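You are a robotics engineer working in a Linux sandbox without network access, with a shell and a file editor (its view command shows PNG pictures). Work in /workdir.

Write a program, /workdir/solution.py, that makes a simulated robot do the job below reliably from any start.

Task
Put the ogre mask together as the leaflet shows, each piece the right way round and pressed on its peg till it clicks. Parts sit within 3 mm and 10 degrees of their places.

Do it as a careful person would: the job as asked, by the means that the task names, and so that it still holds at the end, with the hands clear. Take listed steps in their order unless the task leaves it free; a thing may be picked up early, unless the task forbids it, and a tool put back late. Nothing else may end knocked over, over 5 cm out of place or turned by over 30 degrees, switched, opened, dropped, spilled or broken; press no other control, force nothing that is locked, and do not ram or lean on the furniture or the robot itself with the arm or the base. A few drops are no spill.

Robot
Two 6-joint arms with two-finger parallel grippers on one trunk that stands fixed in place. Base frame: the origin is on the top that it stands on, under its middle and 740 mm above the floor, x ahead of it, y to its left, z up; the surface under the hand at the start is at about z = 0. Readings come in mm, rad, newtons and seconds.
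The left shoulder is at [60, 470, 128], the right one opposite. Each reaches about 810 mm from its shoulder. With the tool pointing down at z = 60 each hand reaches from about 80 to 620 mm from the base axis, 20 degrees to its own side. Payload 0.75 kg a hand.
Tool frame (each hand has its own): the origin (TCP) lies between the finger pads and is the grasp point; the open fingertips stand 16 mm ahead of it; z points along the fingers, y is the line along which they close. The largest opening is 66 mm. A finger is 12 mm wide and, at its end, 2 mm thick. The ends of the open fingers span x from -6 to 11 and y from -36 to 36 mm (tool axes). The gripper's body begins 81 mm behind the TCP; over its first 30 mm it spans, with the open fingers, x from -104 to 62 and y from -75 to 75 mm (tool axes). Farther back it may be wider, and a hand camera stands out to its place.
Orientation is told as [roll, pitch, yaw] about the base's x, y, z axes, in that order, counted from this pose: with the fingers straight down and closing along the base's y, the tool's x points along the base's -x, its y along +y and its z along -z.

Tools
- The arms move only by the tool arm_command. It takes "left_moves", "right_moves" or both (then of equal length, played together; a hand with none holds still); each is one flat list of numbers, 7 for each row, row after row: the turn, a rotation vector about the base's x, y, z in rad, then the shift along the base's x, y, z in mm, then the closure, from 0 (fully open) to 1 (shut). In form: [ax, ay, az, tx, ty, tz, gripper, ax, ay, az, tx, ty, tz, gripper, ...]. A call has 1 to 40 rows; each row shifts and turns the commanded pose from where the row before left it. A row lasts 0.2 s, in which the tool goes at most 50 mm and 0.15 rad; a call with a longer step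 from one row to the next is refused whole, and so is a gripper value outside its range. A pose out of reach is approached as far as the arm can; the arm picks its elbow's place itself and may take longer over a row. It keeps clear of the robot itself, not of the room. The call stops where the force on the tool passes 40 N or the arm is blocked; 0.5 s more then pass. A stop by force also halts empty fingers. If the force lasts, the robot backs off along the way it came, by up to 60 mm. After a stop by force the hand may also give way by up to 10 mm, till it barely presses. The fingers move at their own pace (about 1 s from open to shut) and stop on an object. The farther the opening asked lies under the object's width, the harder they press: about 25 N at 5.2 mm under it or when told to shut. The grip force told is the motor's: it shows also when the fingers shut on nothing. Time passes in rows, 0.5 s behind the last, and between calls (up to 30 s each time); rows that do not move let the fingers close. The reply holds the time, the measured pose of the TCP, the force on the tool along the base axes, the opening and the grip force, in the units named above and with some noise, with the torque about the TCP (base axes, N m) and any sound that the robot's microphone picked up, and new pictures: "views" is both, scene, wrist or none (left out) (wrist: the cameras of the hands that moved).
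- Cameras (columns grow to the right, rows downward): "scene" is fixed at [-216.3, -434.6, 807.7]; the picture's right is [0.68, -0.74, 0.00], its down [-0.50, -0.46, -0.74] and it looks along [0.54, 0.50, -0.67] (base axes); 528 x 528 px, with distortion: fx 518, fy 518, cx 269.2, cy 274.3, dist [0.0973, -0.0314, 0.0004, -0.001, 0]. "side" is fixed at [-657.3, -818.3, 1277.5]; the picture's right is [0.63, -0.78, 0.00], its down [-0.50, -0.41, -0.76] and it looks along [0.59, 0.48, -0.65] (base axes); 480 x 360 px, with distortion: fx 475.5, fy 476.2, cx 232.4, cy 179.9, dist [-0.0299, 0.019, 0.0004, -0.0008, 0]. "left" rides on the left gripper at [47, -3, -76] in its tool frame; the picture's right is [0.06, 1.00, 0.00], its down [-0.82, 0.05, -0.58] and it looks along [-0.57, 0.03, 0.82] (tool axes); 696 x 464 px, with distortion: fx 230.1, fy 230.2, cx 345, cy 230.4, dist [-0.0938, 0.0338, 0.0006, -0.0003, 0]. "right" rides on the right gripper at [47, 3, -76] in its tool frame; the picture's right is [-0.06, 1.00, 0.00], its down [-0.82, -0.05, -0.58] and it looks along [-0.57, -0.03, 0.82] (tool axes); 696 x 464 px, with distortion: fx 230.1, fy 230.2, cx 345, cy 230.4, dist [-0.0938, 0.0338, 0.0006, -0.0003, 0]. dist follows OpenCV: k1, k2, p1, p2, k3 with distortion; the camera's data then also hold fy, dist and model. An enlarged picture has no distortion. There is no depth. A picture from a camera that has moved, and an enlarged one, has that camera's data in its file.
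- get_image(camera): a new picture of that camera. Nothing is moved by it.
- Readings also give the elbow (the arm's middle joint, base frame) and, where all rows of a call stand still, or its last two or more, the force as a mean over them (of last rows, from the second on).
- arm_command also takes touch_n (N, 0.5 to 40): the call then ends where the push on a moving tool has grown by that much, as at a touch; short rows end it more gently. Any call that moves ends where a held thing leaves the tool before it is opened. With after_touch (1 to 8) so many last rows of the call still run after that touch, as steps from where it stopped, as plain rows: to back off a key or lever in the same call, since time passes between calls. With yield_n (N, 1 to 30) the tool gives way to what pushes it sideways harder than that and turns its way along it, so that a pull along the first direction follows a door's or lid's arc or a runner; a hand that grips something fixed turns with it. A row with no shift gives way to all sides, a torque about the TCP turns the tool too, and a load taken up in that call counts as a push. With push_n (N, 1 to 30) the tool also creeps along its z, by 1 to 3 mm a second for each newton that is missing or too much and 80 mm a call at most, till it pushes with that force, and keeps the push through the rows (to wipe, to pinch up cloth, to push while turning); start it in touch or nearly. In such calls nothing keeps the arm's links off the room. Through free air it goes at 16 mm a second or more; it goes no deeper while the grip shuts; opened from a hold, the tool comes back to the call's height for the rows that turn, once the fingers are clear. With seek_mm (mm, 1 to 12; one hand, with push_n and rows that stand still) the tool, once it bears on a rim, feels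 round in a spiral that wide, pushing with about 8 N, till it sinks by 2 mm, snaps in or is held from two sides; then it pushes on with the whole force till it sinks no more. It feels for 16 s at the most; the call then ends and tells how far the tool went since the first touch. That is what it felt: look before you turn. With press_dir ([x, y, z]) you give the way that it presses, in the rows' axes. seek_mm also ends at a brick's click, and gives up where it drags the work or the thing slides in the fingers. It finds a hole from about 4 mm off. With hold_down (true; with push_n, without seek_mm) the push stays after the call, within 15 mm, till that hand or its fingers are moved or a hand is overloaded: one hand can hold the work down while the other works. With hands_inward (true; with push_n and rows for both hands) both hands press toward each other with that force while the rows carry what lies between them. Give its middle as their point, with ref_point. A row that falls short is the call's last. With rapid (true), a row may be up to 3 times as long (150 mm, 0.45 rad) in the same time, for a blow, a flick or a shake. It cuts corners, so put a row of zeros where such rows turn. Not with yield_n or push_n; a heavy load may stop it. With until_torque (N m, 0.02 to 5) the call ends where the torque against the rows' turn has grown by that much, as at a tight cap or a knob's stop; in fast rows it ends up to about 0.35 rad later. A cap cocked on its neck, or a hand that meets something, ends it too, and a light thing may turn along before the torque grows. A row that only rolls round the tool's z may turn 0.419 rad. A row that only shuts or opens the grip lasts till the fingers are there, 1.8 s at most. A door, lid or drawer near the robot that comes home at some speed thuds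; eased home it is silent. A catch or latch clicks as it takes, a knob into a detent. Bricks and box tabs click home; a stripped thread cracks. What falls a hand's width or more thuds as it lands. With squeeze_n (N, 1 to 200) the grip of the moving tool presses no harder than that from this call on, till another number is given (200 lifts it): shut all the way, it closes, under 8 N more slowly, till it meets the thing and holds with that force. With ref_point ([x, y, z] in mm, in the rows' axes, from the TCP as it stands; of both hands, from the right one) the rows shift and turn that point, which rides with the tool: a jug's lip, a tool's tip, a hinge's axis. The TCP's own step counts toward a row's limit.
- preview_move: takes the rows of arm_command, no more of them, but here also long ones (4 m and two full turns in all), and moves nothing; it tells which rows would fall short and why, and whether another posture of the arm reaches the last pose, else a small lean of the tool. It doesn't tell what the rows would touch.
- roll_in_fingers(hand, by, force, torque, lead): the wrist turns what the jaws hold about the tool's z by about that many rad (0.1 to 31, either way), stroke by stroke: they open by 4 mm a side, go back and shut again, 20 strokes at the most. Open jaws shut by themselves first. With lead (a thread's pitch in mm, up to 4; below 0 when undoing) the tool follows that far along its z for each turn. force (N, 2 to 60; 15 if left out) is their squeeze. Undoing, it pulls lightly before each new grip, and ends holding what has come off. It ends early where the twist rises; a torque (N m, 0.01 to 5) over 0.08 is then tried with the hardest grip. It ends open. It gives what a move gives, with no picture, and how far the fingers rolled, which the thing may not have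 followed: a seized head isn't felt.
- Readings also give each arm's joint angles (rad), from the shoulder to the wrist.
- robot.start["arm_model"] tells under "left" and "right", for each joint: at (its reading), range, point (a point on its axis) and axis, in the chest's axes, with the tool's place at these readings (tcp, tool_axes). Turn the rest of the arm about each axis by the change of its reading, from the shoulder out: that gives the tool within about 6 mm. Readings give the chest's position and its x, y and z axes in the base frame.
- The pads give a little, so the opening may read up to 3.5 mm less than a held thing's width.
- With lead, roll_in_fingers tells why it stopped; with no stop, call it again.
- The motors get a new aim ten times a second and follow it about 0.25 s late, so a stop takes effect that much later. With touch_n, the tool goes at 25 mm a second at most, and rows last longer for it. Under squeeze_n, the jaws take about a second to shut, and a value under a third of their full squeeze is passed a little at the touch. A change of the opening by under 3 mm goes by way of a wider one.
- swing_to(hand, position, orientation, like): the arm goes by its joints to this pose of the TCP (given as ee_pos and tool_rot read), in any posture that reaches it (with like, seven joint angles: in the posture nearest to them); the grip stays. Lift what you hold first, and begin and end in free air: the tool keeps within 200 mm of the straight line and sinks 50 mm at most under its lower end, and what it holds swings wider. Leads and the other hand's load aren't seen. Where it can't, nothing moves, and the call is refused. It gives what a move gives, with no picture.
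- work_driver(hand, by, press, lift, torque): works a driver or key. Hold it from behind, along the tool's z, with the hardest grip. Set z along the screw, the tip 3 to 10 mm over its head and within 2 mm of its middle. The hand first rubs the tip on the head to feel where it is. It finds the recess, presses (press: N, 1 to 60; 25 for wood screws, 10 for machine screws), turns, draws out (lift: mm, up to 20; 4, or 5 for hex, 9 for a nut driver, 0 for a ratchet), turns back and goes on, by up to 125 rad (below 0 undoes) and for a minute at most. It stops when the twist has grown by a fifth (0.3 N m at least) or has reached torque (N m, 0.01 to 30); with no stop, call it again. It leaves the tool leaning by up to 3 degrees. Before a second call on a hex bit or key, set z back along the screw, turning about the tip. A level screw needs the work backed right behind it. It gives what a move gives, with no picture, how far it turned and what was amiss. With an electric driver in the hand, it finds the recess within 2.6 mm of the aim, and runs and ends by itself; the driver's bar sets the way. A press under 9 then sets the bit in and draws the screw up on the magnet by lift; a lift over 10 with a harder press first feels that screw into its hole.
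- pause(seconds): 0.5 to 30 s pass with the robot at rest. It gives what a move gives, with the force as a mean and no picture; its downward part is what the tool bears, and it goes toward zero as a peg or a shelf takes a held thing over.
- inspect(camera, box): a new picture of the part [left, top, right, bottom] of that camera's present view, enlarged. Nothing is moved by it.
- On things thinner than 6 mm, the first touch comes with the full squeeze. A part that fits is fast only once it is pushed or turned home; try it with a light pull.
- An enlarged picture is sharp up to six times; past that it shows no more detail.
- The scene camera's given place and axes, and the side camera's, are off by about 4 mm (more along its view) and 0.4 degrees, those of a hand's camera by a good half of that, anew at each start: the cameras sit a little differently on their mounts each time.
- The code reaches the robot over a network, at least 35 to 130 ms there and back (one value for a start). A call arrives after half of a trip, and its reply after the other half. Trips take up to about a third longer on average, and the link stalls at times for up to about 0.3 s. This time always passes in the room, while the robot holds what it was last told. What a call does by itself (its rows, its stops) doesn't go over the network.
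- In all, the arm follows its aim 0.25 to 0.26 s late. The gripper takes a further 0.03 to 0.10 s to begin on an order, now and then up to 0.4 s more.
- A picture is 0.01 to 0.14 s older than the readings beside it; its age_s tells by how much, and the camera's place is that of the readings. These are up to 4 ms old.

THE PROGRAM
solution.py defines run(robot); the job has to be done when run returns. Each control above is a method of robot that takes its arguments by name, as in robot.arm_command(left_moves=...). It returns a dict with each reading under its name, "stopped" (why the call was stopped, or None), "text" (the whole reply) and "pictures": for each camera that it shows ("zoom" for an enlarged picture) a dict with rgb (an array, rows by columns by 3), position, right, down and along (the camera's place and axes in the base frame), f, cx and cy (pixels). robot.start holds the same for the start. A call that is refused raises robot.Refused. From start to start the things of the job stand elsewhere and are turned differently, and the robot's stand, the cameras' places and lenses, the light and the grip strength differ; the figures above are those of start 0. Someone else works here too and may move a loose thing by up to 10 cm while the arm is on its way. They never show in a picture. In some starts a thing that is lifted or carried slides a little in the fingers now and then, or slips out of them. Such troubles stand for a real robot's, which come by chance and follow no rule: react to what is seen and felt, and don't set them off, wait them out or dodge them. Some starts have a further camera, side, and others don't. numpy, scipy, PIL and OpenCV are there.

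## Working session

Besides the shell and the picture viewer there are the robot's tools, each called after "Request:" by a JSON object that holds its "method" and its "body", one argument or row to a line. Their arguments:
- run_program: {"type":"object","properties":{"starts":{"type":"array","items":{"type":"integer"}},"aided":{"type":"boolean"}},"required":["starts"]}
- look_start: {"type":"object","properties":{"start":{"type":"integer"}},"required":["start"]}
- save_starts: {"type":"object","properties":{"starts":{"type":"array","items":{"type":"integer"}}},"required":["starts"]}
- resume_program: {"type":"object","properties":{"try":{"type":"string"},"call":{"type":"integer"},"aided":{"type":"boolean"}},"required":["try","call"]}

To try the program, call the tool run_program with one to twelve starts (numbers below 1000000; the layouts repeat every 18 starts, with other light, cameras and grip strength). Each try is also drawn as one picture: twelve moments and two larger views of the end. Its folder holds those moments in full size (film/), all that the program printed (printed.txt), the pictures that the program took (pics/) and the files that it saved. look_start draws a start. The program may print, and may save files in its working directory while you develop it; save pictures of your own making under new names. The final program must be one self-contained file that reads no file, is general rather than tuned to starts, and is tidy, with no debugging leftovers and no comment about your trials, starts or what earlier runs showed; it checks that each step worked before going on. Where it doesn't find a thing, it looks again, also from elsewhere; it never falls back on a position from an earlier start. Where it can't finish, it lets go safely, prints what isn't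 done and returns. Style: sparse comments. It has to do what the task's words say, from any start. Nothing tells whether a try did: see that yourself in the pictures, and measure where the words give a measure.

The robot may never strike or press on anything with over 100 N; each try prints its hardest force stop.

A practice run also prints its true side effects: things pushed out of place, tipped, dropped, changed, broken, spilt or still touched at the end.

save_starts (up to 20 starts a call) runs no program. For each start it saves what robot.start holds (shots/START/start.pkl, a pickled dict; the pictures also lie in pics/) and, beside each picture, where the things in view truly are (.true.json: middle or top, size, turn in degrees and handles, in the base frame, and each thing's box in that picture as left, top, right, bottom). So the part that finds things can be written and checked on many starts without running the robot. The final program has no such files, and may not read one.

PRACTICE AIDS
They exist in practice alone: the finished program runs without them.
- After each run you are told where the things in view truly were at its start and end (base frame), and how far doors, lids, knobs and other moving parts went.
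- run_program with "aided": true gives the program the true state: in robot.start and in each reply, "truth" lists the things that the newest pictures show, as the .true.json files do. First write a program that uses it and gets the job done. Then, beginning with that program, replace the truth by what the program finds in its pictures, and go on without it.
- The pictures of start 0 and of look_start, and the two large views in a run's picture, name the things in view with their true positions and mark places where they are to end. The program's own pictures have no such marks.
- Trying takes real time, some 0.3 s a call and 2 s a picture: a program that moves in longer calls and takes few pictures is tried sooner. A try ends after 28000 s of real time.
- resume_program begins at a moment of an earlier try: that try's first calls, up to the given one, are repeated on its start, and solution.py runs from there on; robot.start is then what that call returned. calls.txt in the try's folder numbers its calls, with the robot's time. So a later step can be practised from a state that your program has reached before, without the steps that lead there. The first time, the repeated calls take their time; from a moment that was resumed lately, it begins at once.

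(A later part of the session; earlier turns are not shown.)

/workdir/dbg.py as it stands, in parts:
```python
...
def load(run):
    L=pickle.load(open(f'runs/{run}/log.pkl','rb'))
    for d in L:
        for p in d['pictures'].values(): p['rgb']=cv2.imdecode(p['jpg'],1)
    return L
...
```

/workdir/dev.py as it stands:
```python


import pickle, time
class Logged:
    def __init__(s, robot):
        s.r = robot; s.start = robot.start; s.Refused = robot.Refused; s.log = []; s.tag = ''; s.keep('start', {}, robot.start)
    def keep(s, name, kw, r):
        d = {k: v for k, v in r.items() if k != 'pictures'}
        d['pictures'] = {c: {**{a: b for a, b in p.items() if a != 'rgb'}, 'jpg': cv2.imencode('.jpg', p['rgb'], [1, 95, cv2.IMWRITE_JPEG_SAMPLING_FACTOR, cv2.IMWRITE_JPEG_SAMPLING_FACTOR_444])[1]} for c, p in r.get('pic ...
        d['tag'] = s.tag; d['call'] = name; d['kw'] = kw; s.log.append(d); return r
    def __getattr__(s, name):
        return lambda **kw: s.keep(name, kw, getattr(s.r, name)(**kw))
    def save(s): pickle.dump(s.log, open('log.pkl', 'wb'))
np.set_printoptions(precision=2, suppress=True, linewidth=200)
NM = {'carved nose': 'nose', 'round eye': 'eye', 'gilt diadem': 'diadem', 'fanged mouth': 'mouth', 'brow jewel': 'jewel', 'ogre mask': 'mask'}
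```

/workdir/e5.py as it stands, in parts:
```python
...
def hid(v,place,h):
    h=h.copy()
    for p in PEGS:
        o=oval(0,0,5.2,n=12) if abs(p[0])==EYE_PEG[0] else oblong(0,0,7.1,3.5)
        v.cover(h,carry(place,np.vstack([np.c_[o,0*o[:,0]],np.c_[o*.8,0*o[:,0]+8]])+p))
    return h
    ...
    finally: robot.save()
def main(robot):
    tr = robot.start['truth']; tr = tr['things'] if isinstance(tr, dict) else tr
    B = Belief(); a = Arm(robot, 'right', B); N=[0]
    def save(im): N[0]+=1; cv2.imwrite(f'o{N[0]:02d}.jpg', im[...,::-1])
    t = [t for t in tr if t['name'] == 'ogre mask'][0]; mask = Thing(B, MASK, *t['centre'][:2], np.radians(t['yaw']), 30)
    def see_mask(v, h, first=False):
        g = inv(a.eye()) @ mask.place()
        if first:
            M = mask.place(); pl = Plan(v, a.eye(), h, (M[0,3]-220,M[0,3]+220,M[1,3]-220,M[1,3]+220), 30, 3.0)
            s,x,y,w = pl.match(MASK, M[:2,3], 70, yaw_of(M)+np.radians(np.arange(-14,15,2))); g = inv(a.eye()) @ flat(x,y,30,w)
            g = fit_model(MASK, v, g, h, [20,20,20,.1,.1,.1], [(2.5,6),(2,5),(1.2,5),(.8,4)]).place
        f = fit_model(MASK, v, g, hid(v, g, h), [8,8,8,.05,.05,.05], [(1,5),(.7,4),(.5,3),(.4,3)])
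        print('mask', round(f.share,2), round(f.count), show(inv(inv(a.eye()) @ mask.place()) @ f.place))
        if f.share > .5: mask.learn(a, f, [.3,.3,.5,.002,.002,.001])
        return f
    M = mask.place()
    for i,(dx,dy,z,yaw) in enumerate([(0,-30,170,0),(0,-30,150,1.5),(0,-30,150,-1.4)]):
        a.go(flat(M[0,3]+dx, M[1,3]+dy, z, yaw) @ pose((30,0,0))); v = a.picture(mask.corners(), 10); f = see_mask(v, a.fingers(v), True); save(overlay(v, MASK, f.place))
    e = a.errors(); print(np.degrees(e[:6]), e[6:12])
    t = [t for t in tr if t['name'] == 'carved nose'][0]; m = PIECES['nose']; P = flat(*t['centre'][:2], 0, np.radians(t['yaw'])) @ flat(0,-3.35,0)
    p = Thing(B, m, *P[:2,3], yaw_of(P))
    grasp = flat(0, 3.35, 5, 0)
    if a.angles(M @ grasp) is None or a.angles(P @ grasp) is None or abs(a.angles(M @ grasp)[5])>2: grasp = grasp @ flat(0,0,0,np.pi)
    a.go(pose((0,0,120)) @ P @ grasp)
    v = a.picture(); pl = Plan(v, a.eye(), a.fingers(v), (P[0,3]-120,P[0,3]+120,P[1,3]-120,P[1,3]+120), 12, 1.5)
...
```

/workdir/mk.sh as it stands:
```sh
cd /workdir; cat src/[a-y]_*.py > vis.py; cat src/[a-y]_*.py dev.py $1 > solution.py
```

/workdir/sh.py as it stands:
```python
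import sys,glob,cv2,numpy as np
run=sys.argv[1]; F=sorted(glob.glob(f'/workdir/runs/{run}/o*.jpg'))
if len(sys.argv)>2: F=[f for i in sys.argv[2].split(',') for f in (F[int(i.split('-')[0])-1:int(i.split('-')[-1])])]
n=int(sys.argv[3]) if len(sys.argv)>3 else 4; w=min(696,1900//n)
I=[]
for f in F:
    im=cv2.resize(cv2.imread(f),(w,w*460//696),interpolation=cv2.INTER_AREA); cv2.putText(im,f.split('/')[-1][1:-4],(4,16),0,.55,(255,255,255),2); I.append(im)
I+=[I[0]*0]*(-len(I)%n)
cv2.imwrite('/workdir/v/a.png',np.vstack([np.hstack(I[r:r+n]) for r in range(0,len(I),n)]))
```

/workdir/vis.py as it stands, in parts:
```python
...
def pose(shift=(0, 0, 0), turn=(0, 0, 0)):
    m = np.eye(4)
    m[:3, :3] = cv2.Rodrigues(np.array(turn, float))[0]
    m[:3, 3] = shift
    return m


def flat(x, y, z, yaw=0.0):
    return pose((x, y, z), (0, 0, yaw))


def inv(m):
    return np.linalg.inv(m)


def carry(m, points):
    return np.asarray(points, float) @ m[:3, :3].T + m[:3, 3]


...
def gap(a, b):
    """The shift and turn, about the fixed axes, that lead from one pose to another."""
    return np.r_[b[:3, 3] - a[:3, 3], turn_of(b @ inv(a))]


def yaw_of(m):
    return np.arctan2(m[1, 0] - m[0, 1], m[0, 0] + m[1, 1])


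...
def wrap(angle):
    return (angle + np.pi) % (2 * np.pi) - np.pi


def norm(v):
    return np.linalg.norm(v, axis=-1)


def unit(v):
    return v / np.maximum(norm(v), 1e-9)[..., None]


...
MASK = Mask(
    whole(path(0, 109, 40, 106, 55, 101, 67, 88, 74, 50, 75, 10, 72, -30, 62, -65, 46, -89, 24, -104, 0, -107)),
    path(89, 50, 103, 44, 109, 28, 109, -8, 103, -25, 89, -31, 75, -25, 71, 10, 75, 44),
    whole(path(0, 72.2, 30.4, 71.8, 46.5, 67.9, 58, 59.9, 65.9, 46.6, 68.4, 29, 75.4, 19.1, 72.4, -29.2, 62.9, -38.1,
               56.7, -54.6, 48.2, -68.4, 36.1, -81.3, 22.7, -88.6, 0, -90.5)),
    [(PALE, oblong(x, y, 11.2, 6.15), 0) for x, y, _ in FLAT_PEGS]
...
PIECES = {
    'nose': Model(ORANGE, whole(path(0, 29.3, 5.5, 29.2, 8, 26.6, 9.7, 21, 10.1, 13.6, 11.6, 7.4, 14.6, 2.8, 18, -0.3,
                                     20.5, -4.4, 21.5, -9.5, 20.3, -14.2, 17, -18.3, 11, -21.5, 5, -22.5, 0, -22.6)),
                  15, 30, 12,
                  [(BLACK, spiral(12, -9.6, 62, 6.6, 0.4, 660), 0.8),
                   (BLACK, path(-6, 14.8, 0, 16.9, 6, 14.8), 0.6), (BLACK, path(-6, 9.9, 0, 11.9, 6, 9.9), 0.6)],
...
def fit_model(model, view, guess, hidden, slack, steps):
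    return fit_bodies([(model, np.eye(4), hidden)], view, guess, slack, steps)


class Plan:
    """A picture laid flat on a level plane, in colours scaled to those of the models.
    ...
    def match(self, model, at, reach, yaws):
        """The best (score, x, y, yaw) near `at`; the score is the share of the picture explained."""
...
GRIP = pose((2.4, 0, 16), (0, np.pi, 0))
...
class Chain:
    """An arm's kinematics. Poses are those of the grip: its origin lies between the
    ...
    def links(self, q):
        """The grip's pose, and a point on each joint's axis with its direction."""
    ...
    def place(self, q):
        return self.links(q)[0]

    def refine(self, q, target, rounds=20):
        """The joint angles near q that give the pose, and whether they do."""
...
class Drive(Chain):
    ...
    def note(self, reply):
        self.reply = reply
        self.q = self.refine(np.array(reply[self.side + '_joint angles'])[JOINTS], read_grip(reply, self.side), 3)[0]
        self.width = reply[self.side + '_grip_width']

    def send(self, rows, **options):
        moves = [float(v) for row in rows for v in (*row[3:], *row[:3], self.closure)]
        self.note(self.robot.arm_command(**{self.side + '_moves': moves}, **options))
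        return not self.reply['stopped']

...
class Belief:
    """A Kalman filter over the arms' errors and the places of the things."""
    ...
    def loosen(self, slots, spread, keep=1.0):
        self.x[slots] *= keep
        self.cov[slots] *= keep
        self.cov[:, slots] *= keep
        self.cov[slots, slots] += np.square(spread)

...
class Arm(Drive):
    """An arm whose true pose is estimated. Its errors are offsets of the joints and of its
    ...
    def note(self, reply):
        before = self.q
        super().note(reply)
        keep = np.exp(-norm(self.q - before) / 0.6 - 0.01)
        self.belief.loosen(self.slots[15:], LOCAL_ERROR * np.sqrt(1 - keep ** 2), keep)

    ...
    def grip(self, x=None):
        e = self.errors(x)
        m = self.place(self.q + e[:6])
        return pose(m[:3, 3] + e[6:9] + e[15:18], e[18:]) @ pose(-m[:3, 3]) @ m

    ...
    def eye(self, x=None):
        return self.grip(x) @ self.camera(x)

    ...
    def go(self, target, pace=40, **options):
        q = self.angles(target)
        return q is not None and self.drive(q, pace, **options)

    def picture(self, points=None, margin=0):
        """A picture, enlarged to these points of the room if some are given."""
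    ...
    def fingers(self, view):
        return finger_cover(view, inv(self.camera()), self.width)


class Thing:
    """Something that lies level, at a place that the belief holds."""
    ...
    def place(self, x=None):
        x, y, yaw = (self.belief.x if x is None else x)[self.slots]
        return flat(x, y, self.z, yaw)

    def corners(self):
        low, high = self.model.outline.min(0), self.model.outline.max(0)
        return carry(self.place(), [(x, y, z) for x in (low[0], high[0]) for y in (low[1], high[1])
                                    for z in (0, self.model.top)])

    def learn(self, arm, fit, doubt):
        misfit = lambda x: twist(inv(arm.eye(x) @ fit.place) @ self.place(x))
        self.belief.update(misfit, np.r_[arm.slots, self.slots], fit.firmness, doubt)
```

View /workdir/v/a.png

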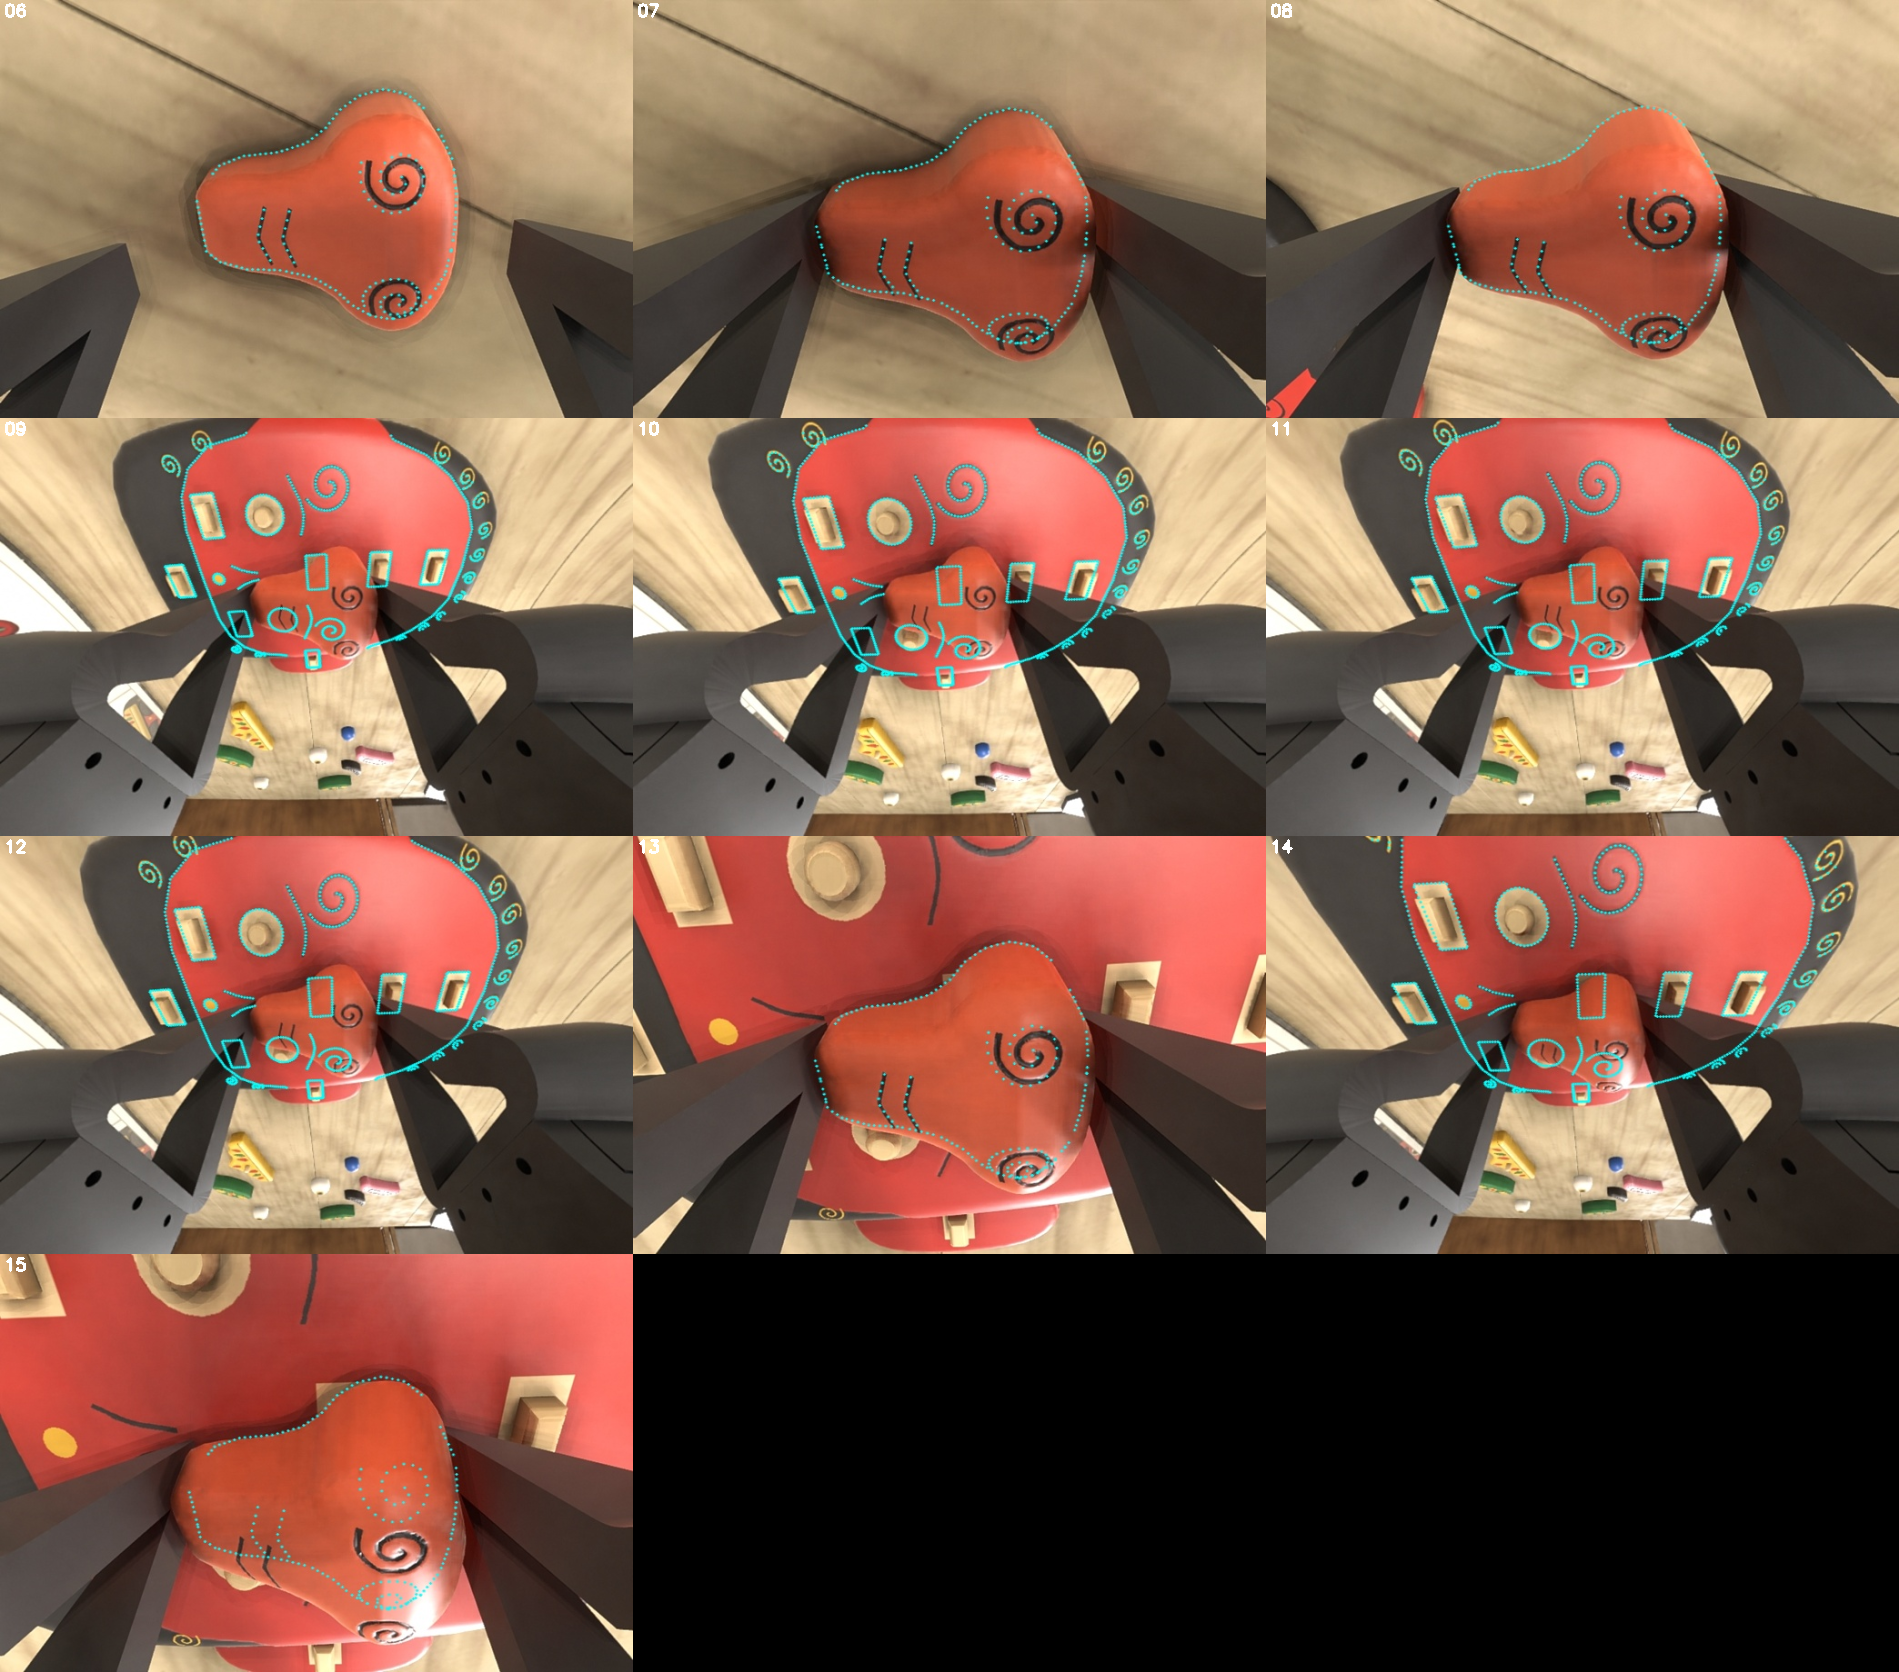

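```bash
cd /workdir
python3 - <<'EOF'
s=open('e5.py').read()
open('dev2.py','w').write('\n'+s[:s.index('def main')]+'''N=[0]
def save(im): N[0]+=1; cv2.imwrite(f'o{N[0]:02d}.jpg', im[...,::-1])
def see_mask(a, mask, v, h, first=False):
    g = inv(a.eye()) @ mask.place()
    if first:
        M = mask.place(); pl = Plan(v, a.eye(), h, (M[0,3]-220,M[0,3]+220,M[1,3]-220,M[1,3]+220), 30, 3.0)
        s,x,y,w = pl.match(MASK, M[:2,3], 70, yaw_of(M)+np.radians(np.arange(-14,15,2))); g = inv(a.eye()) @ flat(x,y,30,w)
        g = fit_model(MASK, v, g, h, [20,20,20,.1,.1,.1], [(2.5,6),(2,5),(1.2,5),(.8,4)]).place
    f = fit_model(MASK, v, g, hid(v, g, h), [8,8,8,.05,.05,.05], [(1,5),(.7,4),(.5,3),(.4,3)])
    if f.share > .5: mask.learn(a, f, [.3,.3,.5,.002,.002,.001])
    else: print('mask', f.share)
    return f
def true_things(robot):
    tr = robot.start['truth']; tr = tr['things'] if isinstance(tr, dict) else tr; out = []
    for t in tr:
        n = NM.get(t['name'], t['name'])
        if n == 'mask': out.append((n, flat(*t['centre'][:2], 30, np.radians(t['yaw']))))
        elif n in PIECES:
            m = PIECES[n]; c = (m.outline.max(0) + m.outline.min(0)) / 2; out.append((n, flat(*t['centre'][:2], 0, np.radians(t['yaw'])) @ flat(-c[0], -c[1], 0)))
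    return out
''')
EOF
cat > e6.py <<'EOF'
def main(robot):
    T = dict(true_things(robot)); B = Belief(); a = Arm(robot, 'left', B); r = Arm(robot, 'right', B); M = T['mask']
    mask = Thing(B, MASK, *M[:2,3], yaw_of(M), 30)
    r.go(flat(300, -380, 240, 0))
    def swing(arm, G, **kw):
        t = G @ inv(GRIP); arm.note(robot.swing_to(hand=arm.side, position=[float(x) for x in t[:3,3]], orientation=[float(x) for x in Rotation.from_matrix(G[:3,:3]).as_euler('xyz')], **kw)); arm.lead *= 0
    def aimed(T, d, yaw, pitch):
        G = flat(0,0,0,yaw) @ pose(turn=(0, pitch, 0)); G[:3,3] = T - G[:3,:3] @ (np.array([.2,0,-.98]) * d + (-44.6, 0, 92)); return G
    for yaw, pitch in ((-1.2, -.4), (-2.2, -.4), (-.6, -.5), (-1.7,-.7)):
        if a.go(aimed(M[:3,3], 260, yaw, pitch)):
            robot.tag = 'mask'; v = a.picture(mask.corners(), 10); f = see_mask(a, mask, v, a.fingers(v), True); print('mask', f.share)
    d = unit(np.array([.25, -.93, -.26])); S = np.eye(4); S[:3,2] = -d; S[:3,0] = unit(np.array([0,0,1]) - d * d[2]); S[:3,1] = np.cross(S[:3,2], S[:3,0]); S[:3,3] = (300, 60, 280)
    R = np.eye(4); R[:3,2] = d; R[:3,0] = S[:3,0]; R[:3,1] = np.cross(d, S[:3,0]); R[:3,3] = S[:3,3] + d * 170; R = R @ pose((44.6, 0, -92))
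    swing(r, R)
    for name in PIECES:
        P = T[name]; m = PIECES[name]; p = Thing(B, m, *P[:2,3], yaw_of(P)); c = (m.outline.max(0) + m.outline.min(0)) / 2
        b = np.arctan2(P[1,3] - 470, P[0,3] - 60); robot.tag = 'find'
        a.go(aimed(P[:3,3], 220, b, .1)); v = a.picture(); pl = Plan(v, a.eye(), a.fingers(v), (P[0,3]-130,P[0,3]+130,P[1,3]-130,P[1,3]+130), 12, 1.5)
        s, *xyw = pl.match(m, P[:2,3], 35, yaw_of(P)+np.radians(np.arange(-6,7,2))); B.x[p.slots] = xyw; out = [s]
        for yaw, pitch in ((0,.2),(-1.6,.2),(-2.4,-.4),(-1.5,-.55),(-.7,-.8),(0,-.4),(0,-.9),(.7,-.8),(1.5,-.55),(2.4,-.4),(1.6,.2),(.8,0)):
            G = aimed(carry(p.place(), (*c, 8)), 175 if pitch > -.7 else 200, b + yaw, pitch); K = carry(G, [(0,0,0),(0,0,130),(100,0,110),(-60,0,110)])
            if norm(K[:,:2]).min() < 135 or K[:,1].max() > 380 or ((K[:,0] > 450) & (K[:,1] < 170)).any() or K[:,2].min() < 55 or not a.go(G): continue
            robot.tag = 'view ' + name; v = a.picture(p.corners(), 8); g = inv(a.eye()) @ p.place()
            f = fit_model(m, v, g, a.fingers(v), [10,10,2,.01,.01,.1], [(1.5,6),(1,5),(.7,4),(.4,3)]); out.append(f.share); robot.log[-1]['fit'] = f.place; robot.log[-1]['eye'] = a.eye()
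            if f.share > .35: p.learn(a, f, [1,1,4,.05,.05,.02])
        robot.tag = 'grasp'
        grasp = flat(0, {'diadem': 10}.get(name, c[1]), 5, np.pi / 2 * (name == 'ear ornament'))
        if name == 'diadem': grasp = flat(27, 2.5, 5, 0)
        if name in ('eye', 'jewel'): grasp = flat(0, 0, 5, b - yaw_of(p.place()))
        if abs(wrap(yaw_of(p.place() @ grasp) - b)) > np.pi / 2: grasp = grasp @ flat(0,0,0,np.pi)
        for z in (100, 40, 35):
            a.go(pose((0,0,z)) @ p.place() @ grasp, 25); v = a.picture(p.corners(), 10); g = inv(a.eye()) @ p.place()
            f = fit_model(m, v, g, a.fingers(v), [10,10,2,.01,.01,.1], [(1,5),(.7,4),(.4,3)]); B.loosen(p.slots, [1,1,.01]); p.learn(a, f, [.5,.5,4,.05,.05,.02])
        for z in (12, 0): a.go(pose((0,0,z)) @ p.place() @ grasp, 8)
        home = a.grip(); a.closure = 1; a.send([np.zeros(6)] * 3); print(name, np.array(out), a.width)
        a.go(pose((0,0,150)) @ home, 25); like = a.reply['left_joint angles']; up = a.place(a.q)
        robot.tag = 'held ' + name; a.picture(carry(a.grip(), [(-45,-35,0),(45,35,0)]))
        for tilt in (0, .45):
            swing(a, S @ pose(turn=(tilt * .7, tilt * .7, 0))); robot.tag = 'under ' + name; r.picture(carry(a.grip(), [(x, y, 0) for x in (-1, 1) for y in (-1, 1)]), 25 + (m.radius if name != 'diadem' else 85))
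        robot.tag = 'back'; swing(a, up, like=like); a.go(pose((0,0,20)) @ home, 25); a.go(pose((0,0,0)) @ home, 8); a.closure = 0; a.send([np.zeros(6)] * 3); a.go(pose((0,0,120)) @ home, 25)
EOF
echo 'cd /workdir; cat src/[a-y]_*.py > vis.py; cat src/[a-y]_*.py dev.py dev2.py $1 > solution.py' > mk.sh; bash mk.sh e6.py; python3 -c "import solution"
```

```text
(no output)
```

Request:
{"method": "run_program", "body": {
  "starts": [10],
  "aided": true
}}

```text
start 10: the program crashed; ended at 23 s after 10 calls; force stops 0; side effects: none; picture: runs/011_start10/film.png
truly, at the start (base frame, mm): ogre mask middle [286.0, -77.0, 19.0], turned -98.0 degrees; carved nose middle [96.0, 55.0, 15.0], turned -114.0 degrees; round eye middle [351.0, 137.0, 10.0], turned -26.0 degrees; round eye middle [223.0, 210.0, 10.0], turned -172.0 degrees; gilt diadem middle [449.0, 177.0, 12.0], turned 18.0 degrees; eyebrow middle [279.0, 106.0, 8.0], turned -116.0 degrees; eyebrow middle [315.0, 205.0, 8.0], turned -121.0 degrees; fanged mouth middle [68.0, 150.0, 8.0], turned -50.0 degrees; moustache middle [206.0, 320.0, 8.0], turned 61.0 degrees; ear ornament middle [361.0, 307.0, 10.0], turned -114.0 degrees; ear ornament middle [454.0, 351.0, 10.0], turned 137.0 degrees; brow jewel middle [411.0, 250.0, 8.0], turned -17.0 degrees; leaflet middle [601.0, -142.0, 133.0], turned -103.0 degrees
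truly, at the end (base frame, mm): ogre mask middle [286.0, -77.0, 19.0], turned -98.0 degrees; carved nose middle [96.0, 55.0, 15.0], turned -114.0 degrees; round eye middle [351.0, 137.0, 10.0], turned -26.0 degrees; round eye middle [223.0, 210.0, 10.0], turned -172.0 degrees; gilt diadem middle [449.0, 177.0, 12.0], turned 18.0 degrees; eyebrow middle [279.0, 106.0, 8.0], turned -116.0 degrees; eyebrow middle [315.0, 205.0, 8.0], turned -121.0 degrees; fanged mouth middle [68.0, 150.0, 8.0], turned -50.0 degrees; moustache middle [206.0, 320.0, 8.0], turned 61.0 degrees; ear ornament middle [361.0, 307.0, 10.0], turned -114.0 degrees; ear ornament middle [454.0, 351.0, 10.0], turned 137.0 degrees; brow jewel middle [411.0, 250.0, 8.0], turned -17.0 degrees; leaflet middle [601.0, -142.0, 133.0], turned -103.0 degrees; enamel tin middle [553.0, -534.0, 26.0], turned -99.0 degrees; enamel tin middle [621.0, -489.0, 26.0], turned -99.0 degrees; enamel tin middle [535.0, -642.0, 26.0], turned -99.0 degrees
mask 0.9738537754947801
mask 0.9524057661987724
mask 0.9799372435593214
mask 0.9158779936857497
Traceback (most recent call last):
  File "solution.py", line 834, in run
    try: main(robot)
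         ~~~~^^^^^^^
  File "solution.py", line 869, in main
    swing(r, R)
    ~~~~~^^^^^^
  File "solution.py", line 861, in swing
    t = G @ inv(GRIP); arm.note(robot.swing_to(hand=arm.side, position=[float(x) for x in t[:3,3]], orientation=[float(x) for x in Rotation.from_matrix(G[:3,:3]).as_euler('xyz')], **kw)); arm.lead *= 0
                                ~~~~~~~~~~~~~~^^^^^^^^^^^^^^^^^^^^^^^^^^^^^^^^^^^^^^^^^^^^^^^^^^^^^^^^^^^^^^^^^^^^^^^^^^^^^^^^^^^^^^^^^^^^^^^^^^^^^^^^^^^^^^^^^^^^^^^^^^^^^^^^^^^^^^^^^^^
  File "solution.py", line 812, in <lambda>
    return lambda **kw: s.keep(name, kw, getattr(s.r, name)(**kw))
                                         ~~~~~~~~~~~~~~~~~~^^^^^^
Refused: it found no way there; nothing moved
```

```bash
cd /workdir && cat > t7.py <<'EOF'
from dbg import *
S0=pickle.load(open('shots/10/start.pkl','rb')); a=Chain(S0,'left'); r=Chain(S0,'right'); rng=np.random.default_rng(0)
def frame(z,up,p):
    S=np.eye(4); S[:3,2]=z; S[:3,0]=unit(up-z*(z@up)); S[:3,1]=np.cross(z,S[:3,0]); S[:3,3]=p; return S
d=unit(np.array([.2,-.93,-.3])); up=np.array([0,0,1.])
S=frame(-d,up,(290,50,300))
for t in (0,.45,-.45): print(a.refine(np.array([.9,0,1.4,.7,.5,0]),S@pose(turn=(t*.7,t*.7,0)),80))
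for roll in np.radians([0,90,180,270]):
    R=frame(d,up,S[:3,3]+d*170)@flat(0,0,0,roll)@pose((44.6,0,-92))
    q,ok=r.refine(np.array([.7,0,1.8,1.5,1.2,0]),R,100); print(roll,q,ok,R[:3,3],r.links(q)[1][[2,4]])
EOF
python3 t7.py
```

```text
(array([ 0.86, -0.21,  2.  ,  1.34,  0.48, -1.47]), np.True_)
(array([ 1.12, -0.19,  1.79, -0.21,  0.58,  0.09]), np.True_)
(array([ 0.68, -0.02,  2.04,  1.87,  1.06, -2.06]), np.True_)
0.0 [ 0.67  0.19  1.92  2.08  1.36 -2.24] True [308.46 -35.84 319.08] [[ 150.7  -397.88  410.99]
 [ 351.92 -237.69  256.52]]
1.5707963267948966 [0.77 0.19 2.11 2.18 1.39 2.27] True [262.04 -32.1  276.54] [[ 142.43 -389.89  411.37]
 [ 302.89 -233.76  211.65]]
3.141592653589793 [0.74 0.41 1.95 2.16 1.45 0.66] True [302.82  -9.61 234.01] [[ 189.14 -352.65  379.09]
 [ 345.91 -210.02  166.73]]
4.71238898038469 [ 0.65  0.41  1.76  2.08  1.4  -0.71] True [349.24 -13.35 276.54] [[ 197.68 -364.83  379.95]
 [ 394.93 -213.95  211.6 ]]
```

```bash
cd /workdir && python3 - <<'EOF'
s=open('e6.py').read()
a=s.index('    def swing'); b=s.index('    def aimed')
s=s[:a]+'''    def swing(arm, q):
        P = [arm.place(arm.q + (q - arm.q) * t) @ inv(GRIP) for t in np.linspace(0, 1, 39 if abs(q - arm.q).max() > 1.3 else 25)]
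        arm.send([gap(p, n) for p, n in zip(P, P[1:])] + [np.zeros(6)]); arm.lead *= 0
        if abs(arm.q - q).max() > .06: print('off', arm.q - q)
'''+s[b:]
a=s.index('    d = unit'); b=s.index('    for name in PIECES')
s=s[:a]+'''    r.go(flat(300, -300, 240, -.1)); swing(r, np.array([.65, .41, 1.76, 2.08, 1.4, -.71]))
'''+s[b:]
s=s.replace("like = a.reply['left_joint angles']; up = a.place(a.q)","a.go(flat(300, 200, 230, -.9)); up = a.q")
s=s.replace("for tilt in (0, .45):","for q in ([.86,-.21,2,1.34,.48,-1.47], [.72,-.08,2.03,1.75,.9,-1.9]):").replace("swing(a, S @ pose(turn=(tilt * .7, tilt * .7, 0)))","swing(a, np.array(q))").replace("swing(a, up, like=like);","swing(a, up); a.go(pose((0,0,150)) @ home, 25);")
open('e6.py','w').write(s)
EOF
bash mk.sh e6.py
```

```text
(no output)
```

Request:
{"method": "run_program", "body": {
  "starts": [10],
  "aided": true
}}

```text
start 10: the program ran to its end; ended at 604 s after 348 calls; force stops 0; side effects: none; picture: runs/012_start10/film.png
truly, at the start (base frame, mm): ogre mask middle [286.0, -77.0, 19.0], turned -98.0 degrees; carved nose middle [96.0, 55.0, 15.0], turned -114.0 degrees; round eye middle [351.0, 137.0, 10.0], turned -26.0 degrees; round eye middle [223.0, 210.0, 10.0], turned -172.0 degrees; gilt diadem middle [449.0, 177.0, 12.0], turned 18.0 degrees; eyebrow middle [279.0, 106.0, 8.0], turned -116.0 degrees; eyebrow middle [315.0, 205.0, 8.0], turned -121.0 degrees; fanged mouth middle [68.0, 150.0, 8.0], turned -50.0 degrees; moustache middle [206.0, 320.0, 8.0], turned 61.0 degrees; ear ornament middle [361.0, 307.0, 10.0], turned -114.0 degrees; ear ornament middle [454.0, 351.0, 10.0], turned 137.0 degrees; brow jewel middle [411.0, 250.0, 8.0], turned -17.0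 degrees; leaflet middle [601.0, -142.0, 133.0], turned -103.0 degrees
truly, at the end (base frame, mm): ogre mask middle [286.0, -77.0, 19.0], turned -98.0 degrees; carved nose middle [94.0, 58.0, 15.0], turned -113.0 degrees; round eye middle [351.0, 137.0, 10.0], turned -26.0 degrees; round eye middle [223.0, 210.0, 10.0], turned -172.0 degrees; gilt diadem middle [449.0, 177.0, 12.0], turned 18.0 degrees; eyebrow middle [279.0, 106.0, 8.0], turned -116.0 degrees; eyebrow middle [315.0, 205.0, 8.0], turned -121.0 degrees; fanged mouth middle [78.0, 160.0, 8.0], turned -49.0 degrees; moustache middle [206.0, 320.0, 8.0], turned 61.0 degrees; ear ornament middle [361.0, 307.0, 10.0], turned -114.0 degrees; ear ornament middle [454.0, 351.0, 10.0], turned 137.0 degrees; brow jewel middle [411.0, 250.0, 8.0], turned -17.0 degrees; leaflet middle [601.0, -142.0, 133.0], turned -103.0 degrees
mask 0.9753586425384821
mask 0.9543514412722578
mask 0.9799430825258555
mask 0.9124543693182441
nose [0.86 0.59 0.59] 51.3
eye [0.65 1.   1.   0.76 0.74 0.76 0.67 0.8  0.77 1.   1.  ] 28.8
diadem [0.66 0.85 0.92 0.76 0.75 0.78 0.77 0.75 0.76 0.87] 0.0
eyebrow [0.81 0.99 0.99 0.99 0.98 0.82 0.76 0.74 0.7  0.71 0.86 0.9 ] 0.1
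mouth [0.53 0.78 0.76 0.75 0.75 0.87 0.87 0.94 0.89 0.89 0.89] 0.0
moustache [0.88 0.77 0.78 0.77 0.76 0.77 0.76 0.71] 0.0
ear ornament [-1.  0.  0.  0.  0.  0.] 0.0
jewel [0.86 0.87 0.88 0.85 0.88 0.87 0.9  1.   1.   1.   1.   1.  ] 0.1
```

```bash
cd /workdir; ls; wc -l src/*.py; cat mk.sh build.sh; cat e6.py
```

```text
build.sh
cal0.pkl
cal13.pkl
common.py
dbg.py
dev.py
dev2.py
e1.py
e2.py
e3.py
e4.py
e5.py
e6.py
fits6.pkl
half.npy
k1.py
k2.py
k3.py
k4.py
k5.py
lst.py
mk.sh
pics
poses0.pkl
poses1.pkl
poses2.pkl
poses3.pkl
runs
s1.py
s2.py
s3.py
s4.py
s5.py
s6.py
s7.py
s8.py
seg.pkl
sfm.py
sh.py
shots
solution.py
src
start0
t1.py
t2.py
t3.py
t4.py
t5.py
t6.py
t7.py
v
vis.py
   64 src/a_head.py
  145 src/b_models.py
   44 src/c_parts.py
  293 src/d_vision.py
  126 src/e_arm.py
  128 src/f_belief.py
  800 total
cd /workdir; cat src/[a-y]_*.py > vis.py; cat src/[a-y]_*.py dev.py dev2.py $1 > solution.py
cd /workdir; cat src/[a-y]_*.py > vis.py
def main(robot):
    T = dict(true_things(robot)); B = Belief(); a = Arm(robot, 'left', B); r = Arm(robot, 'right', B); M = T['mask']
    mask = Thing(B, MASK, *M[:2,3], yaw_of(M), 30)
    r.go(flat(300, -380, 240, 0))
    def swing(arm, q):
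        P = [arm.place(arm.q + (q - arm.q) * t) @ inv(GRIP) for t in np.linspace(0, 1, 39 if abs(q - arm.q).max() > 1.3 else 25)]
        arm.send([gap(p, n) for p, n in zip(P, P[1:])] + [np.zeros(6)]); arm.lead *= 0
        if abs(arm.q - q).max() > .06: print('off', arm.q - q)
    def aimed(T, d, yaw, pitch):
        G = flat(0,0,0,yaw) @ pose(turn=(0, pitch, 0)); G[:3,3] = T - G[:3,:3] @ (np.array([.2,0,-.98]) * d + (-44.6, 0, 92)); return G
    for yaw, pitch in ((-1.2, -.4), (-2.2, -.4), (-.6, -.5), (-1.7,-.7)):
        if a.go(aimed(M[:3,3], 260, yaw, pitch)):
            robot.tag = 'mask'; v = a.picture(mask.corners(), 10); f = see_mask(a, mask, v, a.fingers(v), True); print('mask', f.share)
    r.go(flat(300, -300, 240, -.1)); swing(r, np.array([.65, .41, 1.76, 2.08, 1.4, -.71]))
    for name in PIECES:
        P = T[name]; m = PIECES[name]; p = Thing(B, m, *P[:2,3], yaw_of(P)); c = (m.outline.max(0) + m.outline.min(0)) / 2
        b = np.arctan2(P[1,3] - 470, P[0,3] - 60); robot.tag = 'find'
        a.go(aimed(P[:3,3], 220, b, .1)); v = a.picture(); pl = Plan(v, a.eye(), a.fingers(v), (P[0,3]-130,P[0,3]+130,P[1,3]-130,P[1,3]+130), 12, 1.5)
        s, *xyw = pl.match(m, P[:2,3], 35, yaw_of(P)+np.radians(np.arange(-6,7,2))); B.x[p.slots] = xyw; out = [s]
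        for yaw, pitch in ((0,.2),(-1.6,.2),(-2.4,-.4),(-1.5,-.55),(-.7,-.8),(0,-.4),(0,-.9),(.7,-.8),(1.5,-.55),(2.4,-.4),(1.6,.2),(.8,0)):
            G = aimed(carry(p.place(), (*c, 8)), 175 if pitch > -.7 else 200, b + yaw, pitch); K = carry(G, [(0,0,0),(0,0,130),(100,0,110),(-60,0,110)])
            if norm(K[:,:2]).min() < 135 or K[:,1].max() > 380 or ((K[:,0] > 450) & (K[:,1] < 170)).any() or K[:,2].min() < 55 or not a.go(G): continue
            robot.tag = 'view ' + name; v = a.picture(p.corners(), 8); g = inv(a.eye()) @ p.place()
            f = fit_model(m, v, g, a.fingers(v), [10,10,2,.01,.01,.1], [(1.5,6),(1,5),(.7,4),(.4,3)]); out.append(f.share); robot.log[-1]['fit'] = f.place; robot.log[-1]['eye'] = a.eye()
            if f.share > .35: p.learn(a, f, [1,1,4,.05,.05,.02])
        robot.tag = 'grasp'
        grasp = flat(0, {'diadem': 10}.get(name, c[1]), 5, np.pi / 2 * (name == 'ear ornament'))
        if name == 'diadem': grasp = flat(27, 2.5, 5, 0)
        if name in ('eye', 'jewel'): grasp = flat(0, 0, 5, b - yaw_of(p.place()))
        if abs(wrap(yaw_of(p.place() @ grasp) - b)) > np.pi / 2: grasp = grasp @ flat(0,0,0,np.pi)
        for z in (100, 40, 35):
            a.go(pose((0,0,z)) @ p.place() @ grasp, 25); v = a.picture(p.corners(), 10); g = inv(a.eye()) @ p.place()
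            f = fit_model(m, v, g, a.fingers(v), [10,10,2,.01,.01,.1], [(1,5),(.7,4),(.4,3)]); B.loosen(p.slots, [1,1,.01]); p.learn(a, f, [.5,.5,4,.05,.05,.02])
        for z in (12, 0): a.go(pose((0,0,z)) @ p.place() @ grasp, 8)
        home = a.grip(); a.closure = 1; a.send([np.zeros(6)] * 3); print(name, np.array(out), a.width)
        a.go(pose((0,0,150)) @ home, 25); a.go(flat(300, 200, 230, -.9)); up = a.q
        robot.tag = 'held ' + name; a.picture(carry(a.grip(), [(-45,-35,0),(45,35,0)]))
        for q in ([.86,-.21,2,1.34,.48,-1.47], [.72,-.08,2.03,1.75,.9,-1.9]):
            swing(a, np.array(q)); robot.tag = 'under ' + name; r.picture(carry(a.grip(), [(x, y, 0) for x in (-1, 1) for y in (-1, 1)]), 25 + (m.radius if name != 'diadem' else 85))
        robot.tag = 'back'; swing(a, up); a.go(pose((0,0,150)) @ home, 25); a.go(pose((0,0,20)) @ home, 25); a.go(pose((0,0,0)) @ home, 8); a.closure = 0; a.send([np.zeros(6)] * 3); a.go(pose((0,0,120)) @ home, 25)
```

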